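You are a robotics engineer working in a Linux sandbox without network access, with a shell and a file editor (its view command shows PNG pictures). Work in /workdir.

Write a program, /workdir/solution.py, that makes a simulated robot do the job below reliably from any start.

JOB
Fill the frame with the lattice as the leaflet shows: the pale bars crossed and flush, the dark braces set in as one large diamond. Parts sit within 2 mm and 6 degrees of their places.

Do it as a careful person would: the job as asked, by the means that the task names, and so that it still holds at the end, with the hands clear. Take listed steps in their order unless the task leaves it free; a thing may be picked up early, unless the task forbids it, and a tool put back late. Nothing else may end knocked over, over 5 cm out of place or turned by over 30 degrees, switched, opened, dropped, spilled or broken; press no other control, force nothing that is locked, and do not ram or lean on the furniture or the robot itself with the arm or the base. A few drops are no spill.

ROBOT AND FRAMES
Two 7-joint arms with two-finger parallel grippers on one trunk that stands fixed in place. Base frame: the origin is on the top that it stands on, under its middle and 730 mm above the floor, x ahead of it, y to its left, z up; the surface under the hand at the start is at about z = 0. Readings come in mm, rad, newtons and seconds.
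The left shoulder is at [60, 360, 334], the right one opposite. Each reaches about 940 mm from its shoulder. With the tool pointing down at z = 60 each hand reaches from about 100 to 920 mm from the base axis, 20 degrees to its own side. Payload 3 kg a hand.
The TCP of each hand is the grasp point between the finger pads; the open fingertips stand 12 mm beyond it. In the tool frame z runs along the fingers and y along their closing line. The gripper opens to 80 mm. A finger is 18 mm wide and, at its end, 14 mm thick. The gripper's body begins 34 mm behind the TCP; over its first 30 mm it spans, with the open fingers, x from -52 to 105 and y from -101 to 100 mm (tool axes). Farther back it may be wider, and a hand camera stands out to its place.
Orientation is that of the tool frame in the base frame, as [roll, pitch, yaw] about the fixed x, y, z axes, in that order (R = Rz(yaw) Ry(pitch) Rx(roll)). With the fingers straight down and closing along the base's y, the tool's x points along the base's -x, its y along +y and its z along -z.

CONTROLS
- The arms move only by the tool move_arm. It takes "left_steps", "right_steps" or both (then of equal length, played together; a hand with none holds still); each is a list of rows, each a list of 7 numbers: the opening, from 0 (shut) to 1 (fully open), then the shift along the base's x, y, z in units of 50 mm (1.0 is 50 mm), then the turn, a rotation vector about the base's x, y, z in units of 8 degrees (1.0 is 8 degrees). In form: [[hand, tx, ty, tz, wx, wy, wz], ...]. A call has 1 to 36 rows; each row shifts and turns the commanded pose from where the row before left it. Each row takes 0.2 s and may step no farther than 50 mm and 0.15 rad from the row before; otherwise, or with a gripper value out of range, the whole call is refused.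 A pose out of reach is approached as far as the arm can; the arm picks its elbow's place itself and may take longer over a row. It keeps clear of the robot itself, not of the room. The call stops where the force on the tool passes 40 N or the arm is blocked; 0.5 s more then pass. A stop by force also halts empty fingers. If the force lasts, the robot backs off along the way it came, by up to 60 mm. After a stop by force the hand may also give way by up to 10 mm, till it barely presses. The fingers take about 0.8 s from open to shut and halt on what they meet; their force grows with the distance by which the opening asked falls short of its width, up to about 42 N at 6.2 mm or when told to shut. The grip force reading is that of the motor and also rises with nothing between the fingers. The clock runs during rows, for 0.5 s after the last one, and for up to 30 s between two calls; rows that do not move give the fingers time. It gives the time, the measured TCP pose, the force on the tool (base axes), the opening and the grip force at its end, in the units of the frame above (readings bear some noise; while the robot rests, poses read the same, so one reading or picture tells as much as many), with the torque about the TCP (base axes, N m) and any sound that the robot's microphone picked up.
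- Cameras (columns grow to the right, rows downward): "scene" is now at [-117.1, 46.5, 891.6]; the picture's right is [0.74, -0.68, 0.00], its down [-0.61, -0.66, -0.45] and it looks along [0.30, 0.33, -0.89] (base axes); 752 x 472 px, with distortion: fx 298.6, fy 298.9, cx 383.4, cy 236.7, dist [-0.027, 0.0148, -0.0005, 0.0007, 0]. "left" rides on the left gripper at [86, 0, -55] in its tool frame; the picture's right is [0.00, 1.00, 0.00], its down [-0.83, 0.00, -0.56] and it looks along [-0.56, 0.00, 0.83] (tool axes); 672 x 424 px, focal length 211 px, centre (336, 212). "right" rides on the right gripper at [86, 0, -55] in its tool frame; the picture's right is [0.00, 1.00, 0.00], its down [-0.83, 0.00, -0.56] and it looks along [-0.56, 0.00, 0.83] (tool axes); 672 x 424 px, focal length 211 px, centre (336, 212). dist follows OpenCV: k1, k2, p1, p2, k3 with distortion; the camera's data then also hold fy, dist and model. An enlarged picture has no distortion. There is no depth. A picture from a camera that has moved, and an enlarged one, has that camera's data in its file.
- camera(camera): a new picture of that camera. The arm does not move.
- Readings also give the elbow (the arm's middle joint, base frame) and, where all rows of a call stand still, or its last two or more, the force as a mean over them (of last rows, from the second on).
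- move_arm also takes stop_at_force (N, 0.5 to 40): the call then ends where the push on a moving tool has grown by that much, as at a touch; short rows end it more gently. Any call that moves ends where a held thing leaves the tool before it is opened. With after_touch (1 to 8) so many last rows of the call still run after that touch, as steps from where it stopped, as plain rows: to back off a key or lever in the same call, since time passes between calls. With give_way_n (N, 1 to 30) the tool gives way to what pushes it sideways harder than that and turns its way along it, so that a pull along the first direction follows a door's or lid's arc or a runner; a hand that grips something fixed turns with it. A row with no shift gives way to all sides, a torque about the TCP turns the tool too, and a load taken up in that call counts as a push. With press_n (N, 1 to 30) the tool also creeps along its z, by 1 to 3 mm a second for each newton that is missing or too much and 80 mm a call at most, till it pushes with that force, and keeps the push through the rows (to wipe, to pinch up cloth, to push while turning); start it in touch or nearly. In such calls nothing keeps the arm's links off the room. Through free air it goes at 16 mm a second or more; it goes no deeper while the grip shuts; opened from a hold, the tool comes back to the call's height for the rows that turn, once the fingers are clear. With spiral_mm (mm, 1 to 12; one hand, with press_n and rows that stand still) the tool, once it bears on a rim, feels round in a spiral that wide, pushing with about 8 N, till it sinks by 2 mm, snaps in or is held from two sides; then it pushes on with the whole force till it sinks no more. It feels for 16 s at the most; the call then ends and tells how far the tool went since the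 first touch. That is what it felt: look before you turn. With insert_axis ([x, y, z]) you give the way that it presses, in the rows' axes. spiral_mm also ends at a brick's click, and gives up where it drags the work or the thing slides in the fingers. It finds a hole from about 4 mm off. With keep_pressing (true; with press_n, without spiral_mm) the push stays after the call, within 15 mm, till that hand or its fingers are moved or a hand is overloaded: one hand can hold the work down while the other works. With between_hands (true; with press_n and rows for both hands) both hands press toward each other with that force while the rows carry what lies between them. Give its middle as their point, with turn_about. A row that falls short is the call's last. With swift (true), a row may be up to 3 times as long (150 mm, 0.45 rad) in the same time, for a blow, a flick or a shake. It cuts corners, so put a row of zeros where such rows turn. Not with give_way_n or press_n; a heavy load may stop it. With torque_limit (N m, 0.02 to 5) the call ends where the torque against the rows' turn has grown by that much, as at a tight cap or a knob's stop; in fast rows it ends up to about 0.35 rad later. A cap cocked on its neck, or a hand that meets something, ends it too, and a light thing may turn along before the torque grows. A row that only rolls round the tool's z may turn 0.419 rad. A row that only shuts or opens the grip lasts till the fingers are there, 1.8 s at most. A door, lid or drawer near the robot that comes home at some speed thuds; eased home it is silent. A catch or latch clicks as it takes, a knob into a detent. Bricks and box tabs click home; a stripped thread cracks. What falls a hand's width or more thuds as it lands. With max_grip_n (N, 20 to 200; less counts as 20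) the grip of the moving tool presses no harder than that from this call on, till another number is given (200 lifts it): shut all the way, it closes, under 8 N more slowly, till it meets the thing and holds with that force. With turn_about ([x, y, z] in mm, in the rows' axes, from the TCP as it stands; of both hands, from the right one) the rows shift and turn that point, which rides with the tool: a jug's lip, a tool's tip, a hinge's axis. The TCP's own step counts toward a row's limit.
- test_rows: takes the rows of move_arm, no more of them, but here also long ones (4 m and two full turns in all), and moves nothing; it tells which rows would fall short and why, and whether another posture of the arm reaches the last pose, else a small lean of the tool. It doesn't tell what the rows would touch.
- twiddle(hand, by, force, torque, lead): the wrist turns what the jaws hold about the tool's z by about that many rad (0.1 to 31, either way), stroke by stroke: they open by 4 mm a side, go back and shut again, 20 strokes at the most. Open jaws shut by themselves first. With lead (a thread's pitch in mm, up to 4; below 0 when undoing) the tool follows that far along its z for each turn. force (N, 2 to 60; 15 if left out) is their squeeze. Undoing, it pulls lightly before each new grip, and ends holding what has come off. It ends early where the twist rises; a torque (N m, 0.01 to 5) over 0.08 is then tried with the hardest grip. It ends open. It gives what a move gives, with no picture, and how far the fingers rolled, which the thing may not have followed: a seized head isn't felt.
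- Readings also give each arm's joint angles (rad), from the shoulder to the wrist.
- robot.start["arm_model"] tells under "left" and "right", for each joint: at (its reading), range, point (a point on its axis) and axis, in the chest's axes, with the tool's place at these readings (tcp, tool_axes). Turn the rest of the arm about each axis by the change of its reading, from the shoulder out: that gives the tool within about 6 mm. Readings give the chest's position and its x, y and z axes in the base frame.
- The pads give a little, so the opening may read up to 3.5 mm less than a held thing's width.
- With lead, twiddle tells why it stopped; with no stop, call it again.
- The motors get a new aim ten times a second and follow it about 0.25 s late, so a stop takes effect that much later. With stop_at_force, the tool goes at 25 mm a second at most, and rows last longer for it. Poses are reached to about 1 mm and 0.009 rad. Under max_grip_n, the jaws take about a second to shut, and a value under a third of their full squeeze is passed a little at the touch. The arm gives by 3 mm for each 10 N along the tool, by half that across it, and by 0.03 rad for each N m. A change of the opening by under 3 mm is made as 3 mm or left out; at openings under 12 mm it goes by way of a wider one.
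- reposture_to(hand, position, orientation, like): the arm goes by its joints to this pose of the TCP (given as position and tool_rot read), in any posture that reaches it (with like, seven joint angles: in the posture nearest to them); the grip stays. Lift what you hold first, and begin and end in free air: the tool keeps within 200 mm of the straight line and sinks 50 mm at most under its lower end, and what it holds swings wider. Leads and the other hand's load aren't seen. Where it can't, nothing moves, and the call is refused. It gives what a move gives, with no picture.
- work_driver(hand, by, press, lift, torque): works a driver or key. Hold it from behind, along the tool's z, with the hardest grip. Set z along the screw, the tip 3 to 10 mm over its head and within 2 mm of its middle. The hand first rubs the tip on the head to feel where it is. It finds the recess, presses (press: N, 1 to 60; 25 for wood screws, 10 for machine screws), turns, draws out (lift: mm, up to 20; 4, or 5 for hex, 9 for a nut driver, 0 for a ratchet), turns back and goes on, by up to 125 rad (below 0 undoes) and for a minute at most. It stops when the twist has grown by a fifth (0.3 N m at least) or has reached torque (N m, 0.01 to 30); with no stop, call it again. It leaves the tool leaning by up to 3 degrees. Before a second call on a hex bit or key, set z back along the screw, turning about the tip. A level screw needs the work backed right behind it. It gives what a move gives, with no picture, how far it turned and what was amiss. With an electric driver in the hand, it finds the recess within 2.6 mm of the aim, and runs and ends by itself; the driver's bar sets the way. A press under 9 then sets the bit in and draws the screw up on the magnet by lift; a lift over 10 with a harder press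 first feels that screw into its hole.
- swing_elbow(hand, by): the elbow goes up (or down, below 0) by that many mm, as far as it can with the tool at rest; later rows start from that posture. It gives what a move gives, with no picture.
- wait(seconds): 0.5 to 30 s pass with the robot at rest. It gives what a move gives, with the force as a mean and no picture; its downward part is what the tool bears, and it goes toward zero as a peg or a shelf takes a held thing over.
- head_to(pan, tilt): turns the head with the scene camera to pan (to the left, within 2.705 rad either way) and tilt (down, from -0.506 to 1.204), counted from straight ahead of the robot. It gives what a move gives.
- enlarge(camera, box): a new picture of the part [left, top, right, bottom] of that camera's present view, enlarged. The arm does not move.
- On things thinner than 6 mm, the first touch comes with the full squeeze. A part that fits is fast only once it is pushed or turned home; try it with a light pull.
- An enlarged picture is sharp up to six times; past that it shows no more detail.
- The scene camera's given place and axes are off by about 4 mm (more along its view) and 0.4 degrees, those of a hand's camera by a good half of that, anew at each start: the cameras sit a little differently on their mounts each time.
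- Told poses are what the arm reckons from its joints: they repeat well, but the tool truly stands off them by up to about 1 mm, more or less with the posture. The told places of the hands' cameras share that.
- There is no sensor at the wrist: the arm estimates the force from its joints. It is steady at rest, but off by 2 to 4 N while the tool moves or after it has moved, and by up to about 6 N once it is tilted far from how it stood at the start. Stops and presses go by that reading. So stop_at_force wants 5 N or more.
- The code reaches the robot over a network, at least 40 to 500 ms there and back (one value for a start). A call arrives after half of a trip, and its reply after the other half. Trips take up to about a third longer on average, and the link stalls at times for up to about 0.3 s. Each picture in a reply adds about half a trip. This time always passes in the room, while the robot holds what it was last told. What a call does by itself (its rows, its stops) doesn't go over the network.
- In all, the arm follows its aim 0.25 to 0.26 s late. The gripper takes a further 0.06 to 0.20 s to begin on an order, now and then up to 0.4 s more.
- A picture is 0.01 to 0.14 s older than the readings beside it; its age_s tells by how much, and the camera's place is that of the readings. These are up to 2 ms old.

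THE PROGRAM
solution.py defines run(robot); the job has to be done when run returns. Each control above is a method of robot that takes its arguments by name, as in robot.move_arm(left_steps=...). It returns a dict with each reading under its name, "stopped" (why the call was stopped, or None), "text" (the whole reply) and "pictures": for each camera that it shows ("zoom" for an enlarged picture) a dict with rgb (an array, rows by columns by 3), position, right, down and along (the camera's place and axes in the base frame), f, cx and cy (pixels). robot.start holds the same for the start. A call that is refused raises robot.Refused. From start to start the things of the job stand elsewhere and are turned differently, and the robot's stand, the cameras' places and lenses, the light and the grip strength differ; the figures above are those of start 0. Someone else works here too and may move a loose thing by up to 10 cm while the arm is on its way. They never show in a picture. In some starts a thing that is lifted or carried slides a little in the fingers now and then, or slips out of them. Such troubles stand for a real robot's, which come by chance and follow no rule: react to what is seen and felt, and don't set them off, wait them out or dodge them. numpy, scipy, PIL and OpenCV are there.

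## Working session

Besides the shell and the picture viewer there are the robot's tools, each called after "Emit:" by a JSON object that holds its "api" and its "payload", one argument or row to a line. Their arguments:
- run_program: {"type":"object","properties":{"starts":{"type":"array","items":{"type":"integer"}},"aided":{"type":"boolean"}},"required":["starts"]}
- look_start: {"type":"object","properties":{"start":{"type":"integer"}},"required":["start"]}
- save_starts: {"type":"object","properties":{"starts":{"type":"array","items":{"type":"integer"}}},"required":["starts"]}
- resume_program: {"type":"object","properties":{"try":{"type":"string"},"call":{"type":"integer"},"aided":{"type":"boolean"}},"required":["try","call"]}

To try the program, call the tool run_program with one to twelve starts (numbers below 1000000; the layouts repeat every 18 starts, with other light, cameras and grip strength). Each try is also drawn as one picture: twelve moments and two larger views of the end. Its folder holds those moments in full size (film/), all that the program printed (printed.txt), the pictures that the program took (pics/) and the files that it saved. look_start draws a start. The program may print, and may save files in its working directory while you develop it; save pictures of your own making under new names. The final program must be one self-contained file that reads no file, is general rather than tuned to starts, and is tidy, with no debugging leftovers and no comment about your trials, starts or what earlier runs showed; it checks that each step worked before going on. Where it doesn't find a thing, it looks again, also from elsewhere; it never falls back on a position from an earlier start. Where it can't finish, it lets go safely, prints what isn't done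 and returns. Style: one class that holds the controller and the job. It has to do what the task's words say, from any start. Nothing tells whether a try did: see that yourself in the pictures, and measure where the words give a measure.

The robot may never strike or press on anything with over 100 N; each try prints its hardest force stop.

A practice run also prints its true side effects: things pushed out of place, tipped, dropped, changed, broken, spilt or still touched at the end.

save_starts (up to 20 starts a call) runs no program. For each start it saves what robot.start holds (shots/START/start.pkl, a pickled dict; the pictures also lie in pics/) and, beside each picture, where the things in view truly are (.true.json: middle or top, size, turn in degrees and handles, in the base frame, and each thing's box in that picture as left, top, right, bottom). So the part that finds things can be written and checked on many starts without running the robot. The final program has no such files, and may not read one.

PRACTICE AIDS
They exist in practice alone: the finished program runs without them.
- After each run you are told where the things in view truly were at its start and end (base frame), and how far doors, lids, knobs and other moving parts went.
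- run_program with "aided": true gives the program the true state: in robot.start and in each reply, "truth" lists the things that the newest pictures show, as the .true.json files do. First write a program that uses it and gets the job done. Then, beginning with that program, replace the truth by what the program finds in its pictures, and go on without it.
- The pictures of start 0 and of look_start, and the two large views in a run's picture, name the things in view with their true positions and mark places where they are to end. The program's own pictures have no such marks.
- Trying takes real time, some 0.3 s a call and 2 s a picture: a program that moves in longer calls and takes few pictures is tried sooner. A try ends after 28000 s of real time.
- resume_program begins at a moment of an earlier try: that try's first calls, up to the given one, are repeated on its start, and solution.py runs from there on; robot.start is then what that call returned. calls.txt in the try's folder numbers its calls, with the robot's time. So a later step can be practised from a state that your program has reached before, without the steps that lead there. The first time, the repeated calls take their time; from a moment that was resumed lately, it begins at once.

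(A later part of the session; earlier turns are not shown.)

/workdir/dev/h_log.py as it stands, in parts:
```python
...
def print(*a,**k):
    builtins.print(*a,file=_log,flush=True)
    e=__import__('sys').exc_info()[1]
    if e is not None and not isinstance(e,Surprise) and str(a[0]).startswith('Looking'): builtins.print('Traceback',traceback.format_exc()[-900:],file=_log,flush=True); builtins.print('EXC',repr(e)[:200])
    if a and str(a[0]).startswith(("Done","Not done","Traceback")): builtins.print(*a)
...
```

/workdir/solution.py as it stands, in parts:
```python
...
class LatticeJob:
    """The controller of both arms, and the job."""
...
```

View /tmp/a.png

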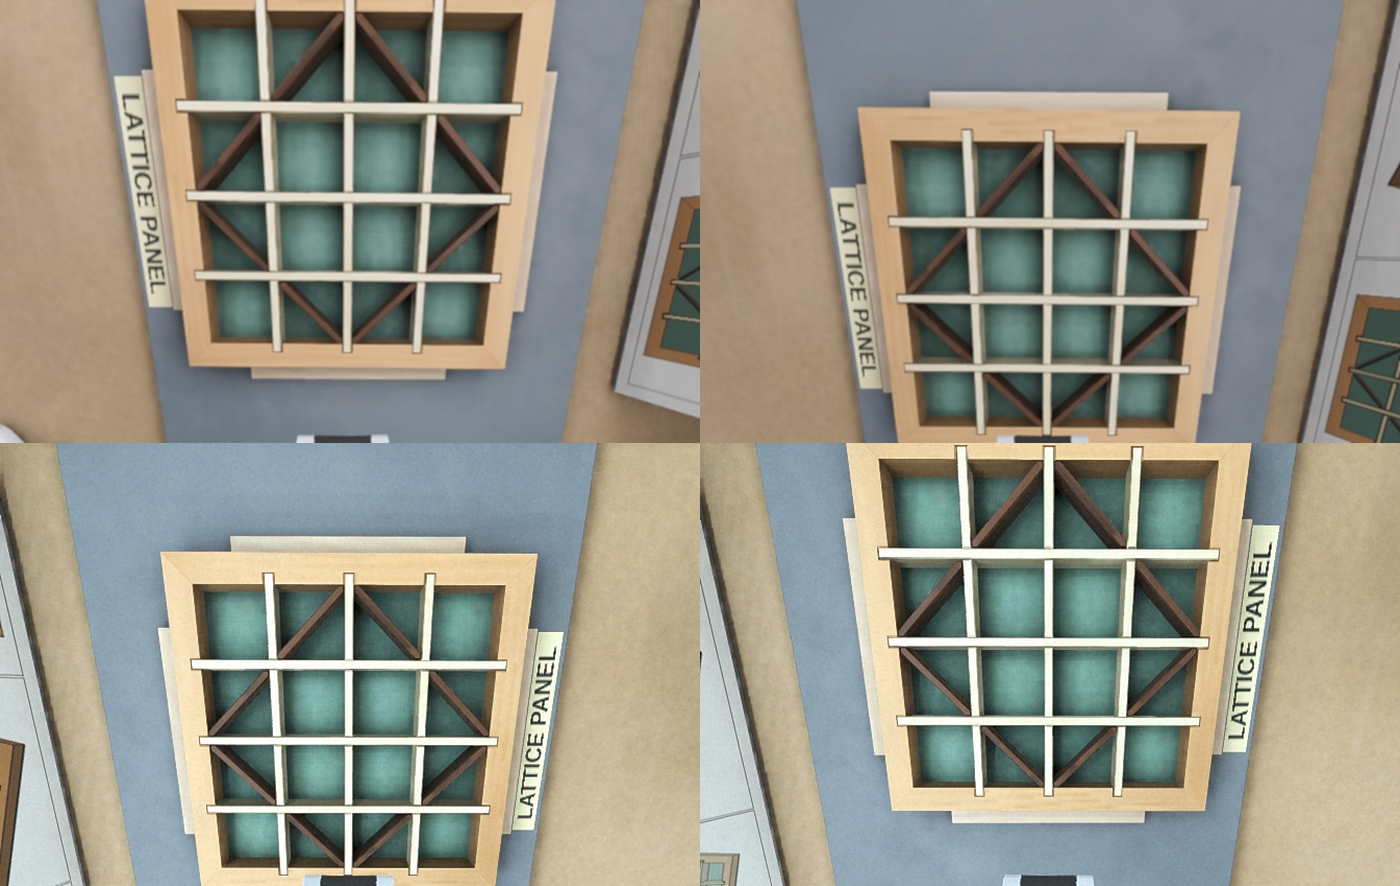

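Emit:
{"api": "run_program", "payload": {
  "starts": [263,264,266,267,268,269],
  "aided": false
}}

```text
start 263: the program ran to its end; ended at 1405 s after 797 calls; force stops 0; side effects: none; picture: runs/059_start263/film.png
truly, at the start (base frame, mm): notched bar middle [186.0, 294.0, 10.0], turned 73.0 degrees; notched bar middle [292.0, 270.0, 19.0], turned -90.0 degrees; notched bar middle [334.0, 270.0, 19.0], turned -90.0 degrees; notched bar middle [376.0, 270.0, 19.0], turned -90.0 degrees; notched bar middle [418.0, 270.0, 19.0], turned -90.0 degrees; notched bar middle [460.0, 270.0, 19.0], turned -90.0 degrees; pointed brace middle [323.0, -403.0, 15.0], turned 95.0 degrees; pointed brace middle [369.0, -152.0, 19.0], turned -169.0 degrees; pointed brace middle [525.0, -200.0, 3.0], turned 96.0 degrees; pointed brace middle [503.0, -68.0, 19.0], turned 70.0 degrees; pointed brace middle [407.0, -386.0, 19.0], turned 5.0 degrees; pointed brace middle [247.0, -388.0, 19.0], turned 41.0 degrees; pointed brace middle [268.0, -168.0, 19.0], turned -121.0 degrees; pointed brace middle [302.0, -247.0, 19.0], turned -155.0 degrees; lattice panel leaflet middle [640.0, 0.0, 133.0], turned -90.0 degrees; lattice frame middle [343.0, 0.0, 20.0], turned -90.0 degrees
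truly, at the end (base frame, mm): notched bar middle [389.0, -1.0, 22.0], turned 90.0 degrees; notched bar middle [342.0, -1.0, 22.0], turned -90.0 degrees; notched bar middle [296.0, -1.0, 22.0], turned -90.0 degrees; notched bar middle [343.0, -47.0, 22.0], turned 0.0 degrees; notched bar middle [343.0, 0.0, 22.0], turned 0.0 degrees; notched bar middle [343.0, 46.0, 22.0], turned -180.0 degrees; pointed brace middle [320.0, -70.0, 22.0], turned -45.0 degrees; pointed brace middle [273.0, 23.0, 22.0], turned -135.0 degrees; pointed brace middle [412.0, -24.0, 22.0], turned 45.0 degrees; pointed brace middle [365.0, -70.0, 22.0], turned -136.0 degrees; pointed brace middle [320.0, 69.0, 22.0], turned 45.0 degrees; pointed brace middle [273.0, -24.0, 22.0], turned -45.0 degrees; pointed brace middle [366.0, 69.0, 22.0], turned -45.0 degrees; pointed brace middle [412.0, 23.0, 22.0], turned -46.0 degrees
Looking again: the right hand does not hold its bar.
Looking again: the right hand does not hold its bar.
Done.

start 264: the program ran to its end; ended at 1417 s after 745 calls; force stops 0; side effects: none; picture: runs/059_start264/film.png
truly, at the start (base frame, mm): notched bar middle [191.0, 107.0, 17.0], turned 134.0 degrees; notched bar middle [292.0, 170.0, 19.0], turned -90.0 degrees; notched bar middle [502.0, 227.0, 19.0], turned 78.0 degrees; notched bar middle [376.0, 170.0, 19.0], turned -90.0 degrees; notched bar middle [418.0, 170.0, 19.0], turned -90.0 degrees; notched bar middle [460.0, 170.0, 19.0], turned -90.0 degrees; pointed brace middle [266.0, -437.0, 19.0], turned -163.0 degrees; pointed brace middle [331.0, -249.0, 19.0], turned 0.0 degrees; pointed brace middle [499.0, -170.0, 19.0], turned 146.0 degrees; pointed brace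 middle [478.0, -301.0, 19.0], turned -30.0 degrees; pointed brace middle [246.0, -374.0, 19.0], turned -147.0 degrees; pointed brace middle [292.0, -496.0, 17.0], turned 89.0 degrees; pointed brace middle [491.0, -422.0, 19.0], turned 123.0 degrees; pointed brace middle [442.0, -488.0, 19.0], turned 140.0 degrees; lattice panel leaflet middle [651.0, -81.0, 133.0], turned -89.0 degrees; split spindle middle [316.0, -685.0, 82.0], turned 10.0 degrees
truly, at the end (base frame, mm): notched bar middle [389.0, -99.0, 22.0], turned 90.0 degrees; notched bar middle [343.0, -99.0, 22.0], turned -90.0 degrees; notched bar middle [297.0, -100.0, 22.0], turned 90.0 degrees; notched bar middle [343.0, -146.0, 22.0], turned 0.0 degrees; notched bar middle [343.0, -99.0, 22.0], turned 0.0 degrees; notched bar middle [343.0, -53.0, 22.0], turned 0.0 degrees; pointed brace middle [412.0, -122.0, 22.0], turned -135.0 degrees; pointed brace middle [366.0, -169.0, 22.0], turned 45.0 degrees; pointed brace middle [274.0, -77.0, 22.0], turned -135.0 degrees; pointed brace middle [413.0, -76.0, 22.0], turned 135.0 degrees; pointed brace middle [274.0, -123.0, 22.0], turned -45.0 degrees; pointed brace middle [320.0, -169.0, 22.0], turned 135.0 degrees; pointed brace middle [366.0, -30.0, 22.0], turned 135.0 degrees; pointed brace middle [320.0, -30.0, 22.0], turned -135.0 degrees
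Looking again: the left hand does not hold its bar.
Looking again: the right hand does not hold its brace.
Looking again: the right hand does not hold its brace.
Done.

start 266: the program ran to its end; ended at 1384 s after 710 calls; force stops 0; side effects: none; picture: runs/059_start266/film.png
truly, at the start (base frame, mm): notched bar middle [201.0, 279.0, 19.0], turned 92.0 degrees; notched bar middle [292.0, 270.0, 19.0], turned -90.0 degrees; notched bar middle [334.0, 270.0, 19.0], turned -90.0 degrees; notched bar middle [376.0, 270.0, 19.0], turned -90.0 degrees; notched bar middle [418.0, 270.0, 19.0], turned -90.0 degrees; notched bar middle [460.0, 270.0, 19.0], turned -90.0 degrees; pointed brace middle [249.0, -385.0, 19.0], turned 139.0 degrees; pointed brace middle [506.0, 19.0, 19.0], turned 133.0 degrees; pointed brace middle [495.0, -194.0, 19.0], turned 153.0 degrees; pointed brace middle [491.0, -74.0, 19.0], turned -164.0 degrees; pointed brace middle [327.0, -338.0, 19.0], turned 28.0 degrees; pointed brace middle [539.0, -234.0, 3.0], turned 111.0 degrees; pointed brace middle [188.0, -144.0, 9.0], turned -138.0 degrees; pointed brace middle [315.0, -165.0, 19.0], turned 68.0 degrees; lattice panel leaflet middle [640.0, 0.0, 133.0], turned -90.0 degrees; lattice frame middle [343.0, 0.0, 20.0], turned -90.0 degrees
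truly, at the end (base frame, mm): notched bar middle [389.0, 0.0, 22.0], turned 90.0 degrees; notched bar middle [343.0, 0.0, 22.0], turned -90.0 degrees; notched bar middle [296.0, 0.0, 22.0], turned -90.0 degrees; notched bar middle [343.0, -47.0, 22.0], turned 0.0 degrees; notched bar middle [343.0, 0.0, 22.0], turned 0.0 degrees; notched bar middle [343.0, 46.0, 22.0], turned 180.0 degrees; pointed brace middle [412.0, 23.0, 22.0], turned -45.0 degrees; pointed brace middle [273.0, -23.0, 22.0], turned 135.0 degrees; pointed brace middle [366.0, -70.0, 22.0], turned -135.0 degrees; pointed brace middle [273.0, 23.0, 22.0], turned -135.0 degrees; pointed brace middle [320.0, 69.0, 22.0], turned 45.0 degrees; pointed brace middle [412.0, -23.0, 22.0], turned -135.0 degrees; pointed brace middle [320.0, -69.0, 22.0], turned 135.0 degrees; pointed brace middle [366.0, 69.0, 22.0], turned 135.0 degrees
Looking again: the right hand does not hold its brace.
Done.

start 267: the program ran to its end; ended at 1250 s after 620 calls; force stops 2, the hardest at 40 N; side effects: none; picture: runs/059_start267/film.png
truly, at the start (base frame, mm): notched bar middle [250.0, 370.0, 19.0], turned -90.0 degrees; notched bar middle [195.0, 356.0, 8.0], turned -91.0 degrees; notched bar middle [334.0, 370.0, 19.0], turned -90.0 degrees; notched bar middle [376.0, 370.0, 19.0], turned -90.0 degrees; notched bar middle [418.0, 370.0, 19.0], turned -90.0 degrees; notched bar middle [460.0, 370.0, 19.0], turned -90.0 degrees; pointed brace middle [189.0, 40.0, 8.0], turned -97.0 degrees; pointed brace middle [477.0, -84.0, 19.0], turned 59.0 degrees; pointed brace middle [326.0, -67.0, 19.0], turned -27.0 degrees; pointed brace middle [492.0, 95.0, 19.0], turned -118.0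 degrees; pointed brace middle [486.0, -256.0, 19.0], turned -113.0 degrees; pointed brace middle [534.0, -174.0, 3.0], turned 52.0 degrees; pointed brace middle [178.0, -233.0, 3.0], turned 111.0 degrees; pointed brace middle [310.0, -262.0, 19.0], turned -117.0 degrees; lattice panel leaflet middle [639.0, 132.0, 133.0], turned -90.0 degrees; lattice panel parts board middle [355.0, 100.0, 8.0], turned -90.0 degrees
truly, at the end (base frame, mm): notched bar middle [390.0, 101.0, 22.0], turned -90.0 degrees; notched bar middle [344.0, 101.0, 22.0], turned 90.0 degrees; notched bar middle [298.0, 101.0, 22.0], turned -90.0 degrees; notched bar middle [344.0, 147.0, 22.0], turned 180.0 degrees; notched bar middle [344.0, 101.0, 22.0], turned -180.0 degrees; notched bar middle [344.0, 54.0, 22.0], turned -180.0 degrees; pointed brace middle [321.0, 31.0, 22.0], turned -45.0 degrees; pointed brace middle [320.0, 170.0, 22.0], turned -134.0 degrees; pointed brace middle [413.0, 124.0, 22.0], turned -45.0 degrees; pointed brace middle [367.0, 31.0, 22.0], turned -135.0 degrees; pointed brace middle [274.0, 124.0, 22.0], turned -135.0 degrees; pointed brace middle [413.0, 77.0, 22.0], turned 45.0 degrees; pointed brace middle [275.0, 77.0, 22.0], turned -45.0 degrees; pointed brace middle [367.0, 170.0, 22.0], turned -45.0 degrees
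Done.

start 268: the program ran to its end; ended at 1405 s after 711 calls; force stops 3, the hardest at 40 N; side effects: none; picture: runs/059_start268/film.png
truly, at the start (base frame, mm): notched bar middle [334.0, 470.0, 19.0], turned -90.0 degrees; notched bar middle [376.0, 470.0, 19.0], turned -90.0 degrees; notched bar middle [418.0, 470.0, 19.0], turned -90.0 degrees; notched bar middle [460.0, 470.0, 19.0], turned -90.0 degrees; pointed brace middle [189.0, 174.0, 3.0], turned -84.0 degrees; pointed brace middle [323.0, 42.0, 19.0], turned -47.0 degrees; pointed brace middle [482.0, 142.0, 19.0], turned -87.0 degrees; pointed brace middle [403.0, 67.0, 19.0], turned 14.0 degrees; pointed brace middle [403.0, -182.0, 19.0], turned 18.0 degrees; pointed brace middle [308.0, -208.0, 3.0], turned 17.0 degrees; pointed brace middle [226.0, -68.0, 19.0], turned 85.0 degrees; pointed brace middle [469.0, -167.0, 19.0], turned -95.0 degrees; lattice panel leaflet middle [637.0, 178.0, 133.0], turned -87.0 degrees; lattice frame middle [343.0, 200.0, 20.0], turned -90.0 degrees; lattice panel parts board middle [355.0, 200.0, 8.0], turned -90.0 degrees
truly, at the end (base frame, mm): notched bar middle [345.0, 200.0, 22.0], turned -90.0 degrees; notched bar middle [298.0, 200.0, 22.0], turned -90.0 degrees; notched bar middle [391.0, 200.0, 22.0], turned -90.0 degrees; notched bar middle [345.0, 246.0, 22.0], turned 180.0 degrees; notched bar middle [345.0, 200.0, 22.0], turned -180.0 degrees; notched bar middle [345.0, 154.0, 22.0], turned -180.0 degrees; pointed brace middle [322.0, 131.0, 22.0], turned -45.0 degrees; pointed brace middle [414.0, 223.0, 22.0], turned -45.0 degrees; pointed brace middle [368.0, 131.0, 22.0], turned 45.0 degrees; pointed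 brace middle [414.0, 177.0, 22.0], turned -135.0 degrees; pointed brace middle [321.0, 269.0, 22.0], turned -134.0 degrees; pointed brace middle [276.0, 177.0, 22.0], turned -45.0 degrees; pointed brace middle [368.0, 269.0, 22.0], turned 135.0 degrees; pointed brace middle [275.0, 223.0, 22.0], turned -135.0 degrees
Looking again: the left hand does not hold its bar.
Done.

start 269: the program ran to its end; ended at 1154 s after 575 calls; force stops 1, the hardest at 40 N; side effects: none; picture: runs/059_start269/film.png
truly, at the start (base frame, mm): notched bar middle [182.0, 645.0, 11.0], turned 58.0 degrees; notched bar middle [292.0, 620.0, 19.0], turned -90.0 degrees; notched bar middle [334.0, 620.0, 19.0], turned -90.0 degrees; notched bar middle [376.0, 620.0, 19.0], turned -90.0 degrees; notched bar middle [418.0, 620.0, 19.0], turned -90.0 degrees; notched bar middle [460.0, 620.0, 19.0], turned -90.0 degrees; pointed brace middle [402.0, 57.0, 19.0], turned -3.0 degrees; pointed brace middle [498.0, 321.0, 19.0], turned -148.0 degrees; pointed brace middle [496.0, 378.0, 19.0], turned -28.0 degrees; pointed brace middle [461.0, 165.0, 19.0], turned -74.0 degrees; pointed brace middle [357.0, -44.0, 17.0], turned -87.0 degrees; pointed brace middle [181.0, 231.0, 8.0], turned 145.0 degrees; pointed brace middle [435.0, 0.0, 19.0], turned -22.0 degrees; pointed brace middle [189.0, 30.0, 16.0], turned 5.0 degrees; lattice panel leaflet middle [651.0, 335.0, 133.0], turned -90.0 degrees; lattice frame middle [343.0, 350.0, 20.0], turned -90.0 degrees
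truly, at the end (base frame, mm): 
Done.
```

```bash
cd /workdir; cmp solution.py runs/059_start269/solution.py && cp solution.py dev/final_059.py && echo saved
python3 - <<'E'
import glob
from PIL import Image
p=sorted(glob.glob('/workdir/runs/059_start269/pics/*.png'))[-2:]
W,H=700,443
im=Image.new('RGB',(2*W,H))
for k,x in enumerate(p): im.paste(Image.open(x).convert('RGB').resize((W,H),Image.LANCZOS),(k*W,0))
im.save('/tmp/a.png')
E
grep -c "does not hold" runs/05[89]_*/printed.txt | grep -v ":0"
cp dev/final_059.py solution.py; cat >> solution.py <<'E'

import sys
class Rob:
    def __init__(s,r): s.r=r; s.start=r.start; s.Refused=r.Refused
    def __getattr__(s,n):
        def f(**k):
            r=getattr(s.r,n)(**k)
            if 'passed its limit' in str(r.get('stopped')):
                fr=sys._getframe(1); names=[]
                while fr and len(names)<5: names.append(fr.f_code.co_name); fr=fr.f_back
                h='left' if 'left hand' in r['stopped'] else 'right'
                print('STOP',r['time'],n,names,h,r[h+'_position'],k.get('stop_at_force'),r['stopped'][:90])
            return r
        return f
def run(robot):
    LatticeJob(Rob(robot)).run()
E
```

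```text
saved
runs/058_start254/printed.txt:1
runs/058_start262/printed.txt:1
runs/059_start263/printed.txt:2
runs/059_start264/printed.txt:3
runs/059_start266/printed.txt:1
runs/059_start268/printed.txt:1
```

View /tmp/a.png

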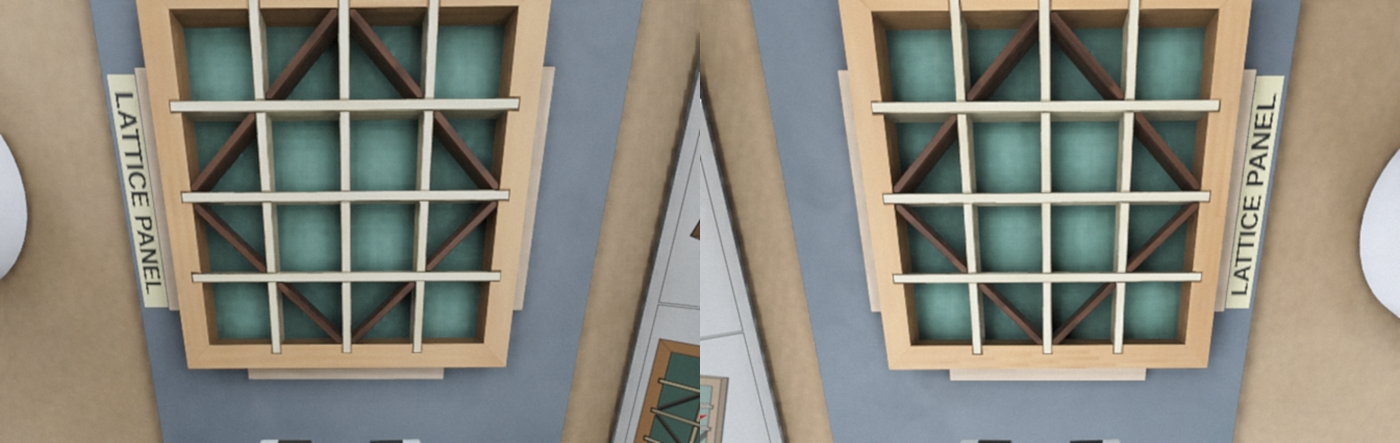

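Emit:
{"api": "resume_program", "payload": {
  "try": "059_start268",
  "call": 1
}}

```text
start 268: the program ran to its end; ended at 1427 s after 708 calls; force stops 1, the hardest at 40 N; side effects: none; picture: runs/060_start268/film.png
truly, at the start (base frame, mm): notched bar middle [334.0, 470.0, 19.0], turned -90.0 degrees; notched bar middle [376.0, 470.0, 19.0], turned -90.0 degrees; notched bar middle [418.0, 470.0, 19.0], turned -90.0 degrees; notched bar middle [460.0, 470.0, 19.0], turned -90.0 degrees; pointed brace middle [189.0, 174.0, 3.0], turned -84.0 degrees; pointed brace middle [323.0, 42.0, 19.0], turned -47.0 degrees; pointed brace middle [482.0, 142.0, 19.0], turned -87.0 degrees; pointed brace middle [403.0, 67.0, 19.0], turned 14.0 degrees; pointed brace middle [403.0, -182.0, 19.0], turned 18.0 degrees; pointed brace middle [308.0, -208.0, 3.0], turned 17.0 degrees; pointed brace middle [226.0, -68.0, 19.0], turned 85.0 degrees; pointed brace middle [469.0, -167.0, 19.0], turned -95.0 degrees; lattice panel leaflet middle [637.0, 178.0, 133.0], turned -87.0 degrees; lattice frame middle [343.0, 200.0, 20.0], turned -90.0 degrees; lattice panel parts board middle [355.0, 200.0, 8.0], turned -90.0 degrees
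truly, at the end (base frame, mm): notched bar middle [345.0, 200.0, 22.0], turned -90.0 degrees; notched bar middle [299.0, 200.0, 22.0], turned -90.0 degrees; notched bar middle [391.0, 200.0, 22.0], turned -90.0 degrees; notched bar middle [345.0, 247.0, 22.0], turned 180.0 degrees; notched bar middle [345.0, 201.0, 22.0], turned 180.0 degrees; notched bar middle [345.0, 154.0, 22.0], turned 180.0 degrees; pointed brace middle [322.0, 131.0, 22.0], turned 136.0 degrees; pointed brace middle [414.0, 223.0, 22.0], turned -45.0 degrees; pointed brace middle [368.0, 131.0, 22.0], turned 45.0 degrees; pointed brace middle [414.0, 177.0, 22.0], turned -135.0 degrees; pointed brace middle [322.0, 270.0, 22.0], turned -135.0 degrees; pointed brace middle [275.0, 177.0, 22.0], turned 134.0 degrees; pointed brace middle [368.0, 270.0, 22.0], turned 135.0 degrees; pointed brace middle [276.0, 224.0, 22.0], turned 45.0 degrees
Looking again: the left hand does not hold its bar.
STOP 592.1 move_arm ['move', 'lower', 'push', '<genexpr>', 'press'] left [240.9, 131.3, 43.8] 10 stopped in row 10 (left hand): the force on the tool passed its limit at 40 N (the reading
Done.
```

Emit:
{"api": "resume_program", "payload": {
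  "try": "059_start267",
  "call": 1
}}

```text
start 267: the program ran to its end; ended at 1236 s after 620 calls; force stops 1, the hardest at 40 N; side effects: none; picture: runs/061_start267/film.png
truly, at the start (base frame, mm): notched bar middle [250.0, 370.0, 19.0], turned -90.0 degrees; notched bar middle [195.0, 356.0, 8.0], turned -91.0 degrees; notched bar middle [334.0, 370.0, 19.0], turned -90.0 degrees; notched bar middle [376.0, 370.0, 19.0], turned -90.0 degrees; notched bar middle [418.0, 370.0, 19.0], turned -90.0 degrees; notched bar middle [460.0, 370.0, 19.0], turned -90.0 degrees; pointed brace middle [189.0, 40.0, 8.0], turned -97.0 degrees; pointed brace middle [477.0, -84.0, 19.0], turned 59.0 degrees; pointed brace middle [326.0, -67.0, 19.0], turned -27.0 degrees; pointed brace middle [492.0, 95.0, 19.0], turned -118.0 degrees; pointed brace middle [486.0, -256.0, 19.0], turned -113.0 degrees; pointed brace middle [534.0, -174.0, 3.0], turned 52.0 degrees; pointed brace middle [178.0, -233.0, 3.0], turned 111.0 degrees; pointed brace middle [310.0, -262.0, 19.0], turned -117.0 degrees; lattice panel leaflet middle [639.0, 132.0, 133.0], turned -90.0 degrees; lattice panel parts board middle [355.0, 100.0, 8.0], turned -90.0 degrees
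truly, at the end (base frame, mm): notched bar middle [390.0, 100.0, 22.0], turned -90.0 degrees; notched bar middle [344.0, 100.0, 22.0], turned 90.0 degrees; notched bar middle [298.0, 100.0, 22.0], turned -90.0 degrees; notched bar middle [344.0, 146.0, 22.0], turned 180.0 degrees; notched bar middle [344.0, 101.0, 22.0], turned 180.0 degrees; notched bar middle [344.0, 54.0, 22.0], turned 180.0 degrees; pointed brace middle [321.0, 31.0, 22.0], turned -45.0 degrees; pointed brace middle [320.0, 170.0, 22.0], turned 46.0 degrees; pointed brace middle [413.0, 124.0, 22.0], turned -45.0 degrees; pointed brace middle [367.0, 31.0, 22.0], turned 45.0 degrees; pointed brace middle [274.0, 124.0, 22.0], turned -135.0 degrees; pointed brace middle [413.0, 77.0, 22.0], turned 45.0 degrees; pointed brace middle [274.0, 77.0, 22.0], turned -45.0 degrees; pointed brace middle [367.0, 170.0, 22.0], turned -46.0 degrees
STOP 584.4 move_arm ['move', 'lower', 'push', '<genexpr>', 'press'] left [268.1, 146.2, 44.1] 10 stopped in row 7 (left hand): the force on the tool passed its limit at 40 N (the readings
Done.
```

```bash
cd /workdir; cp solution.py dev/sol_stops.py; cp dev/final_059.py solution.py; cmp solution.py runs/059_start269/solution.py && echo restored
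```

```text
restored
```

```bash
cd /workdir; for d in runs/058_* runs/059_*; do cmp -s solution.py $d/solution.py || echo differs $d; done; python3 -m py_compile solution.py && echo compiles; tail -n 1 -q runs/058_*/printed.txt runs/059_*/printed.txt | sort | uniq -c; cat runs/058_*/printed.txt runs/059_*/printed.txt | grep Looking | sort | uniq -c; tail -8 solution.py
```

```text
compiles
     18 Done.
      1 Looking again: a bar has slid in the fingers, or the top of the frame is not there.
      1 Looking again: no bar is within reach.
      3 Looking again: the left hand does not hold its bar.
      3 Looking again: the right hand does not hold its bar.
      3 Looking again: the right hand does not hold its brace.
        if missing:
            print(f"Not done: {missing.count('bar')} bars and {missing.count('brace')} braces are not in.")
        else:
            print("Done.")


def run(robot):
    LatticeJob(robot).run()
```

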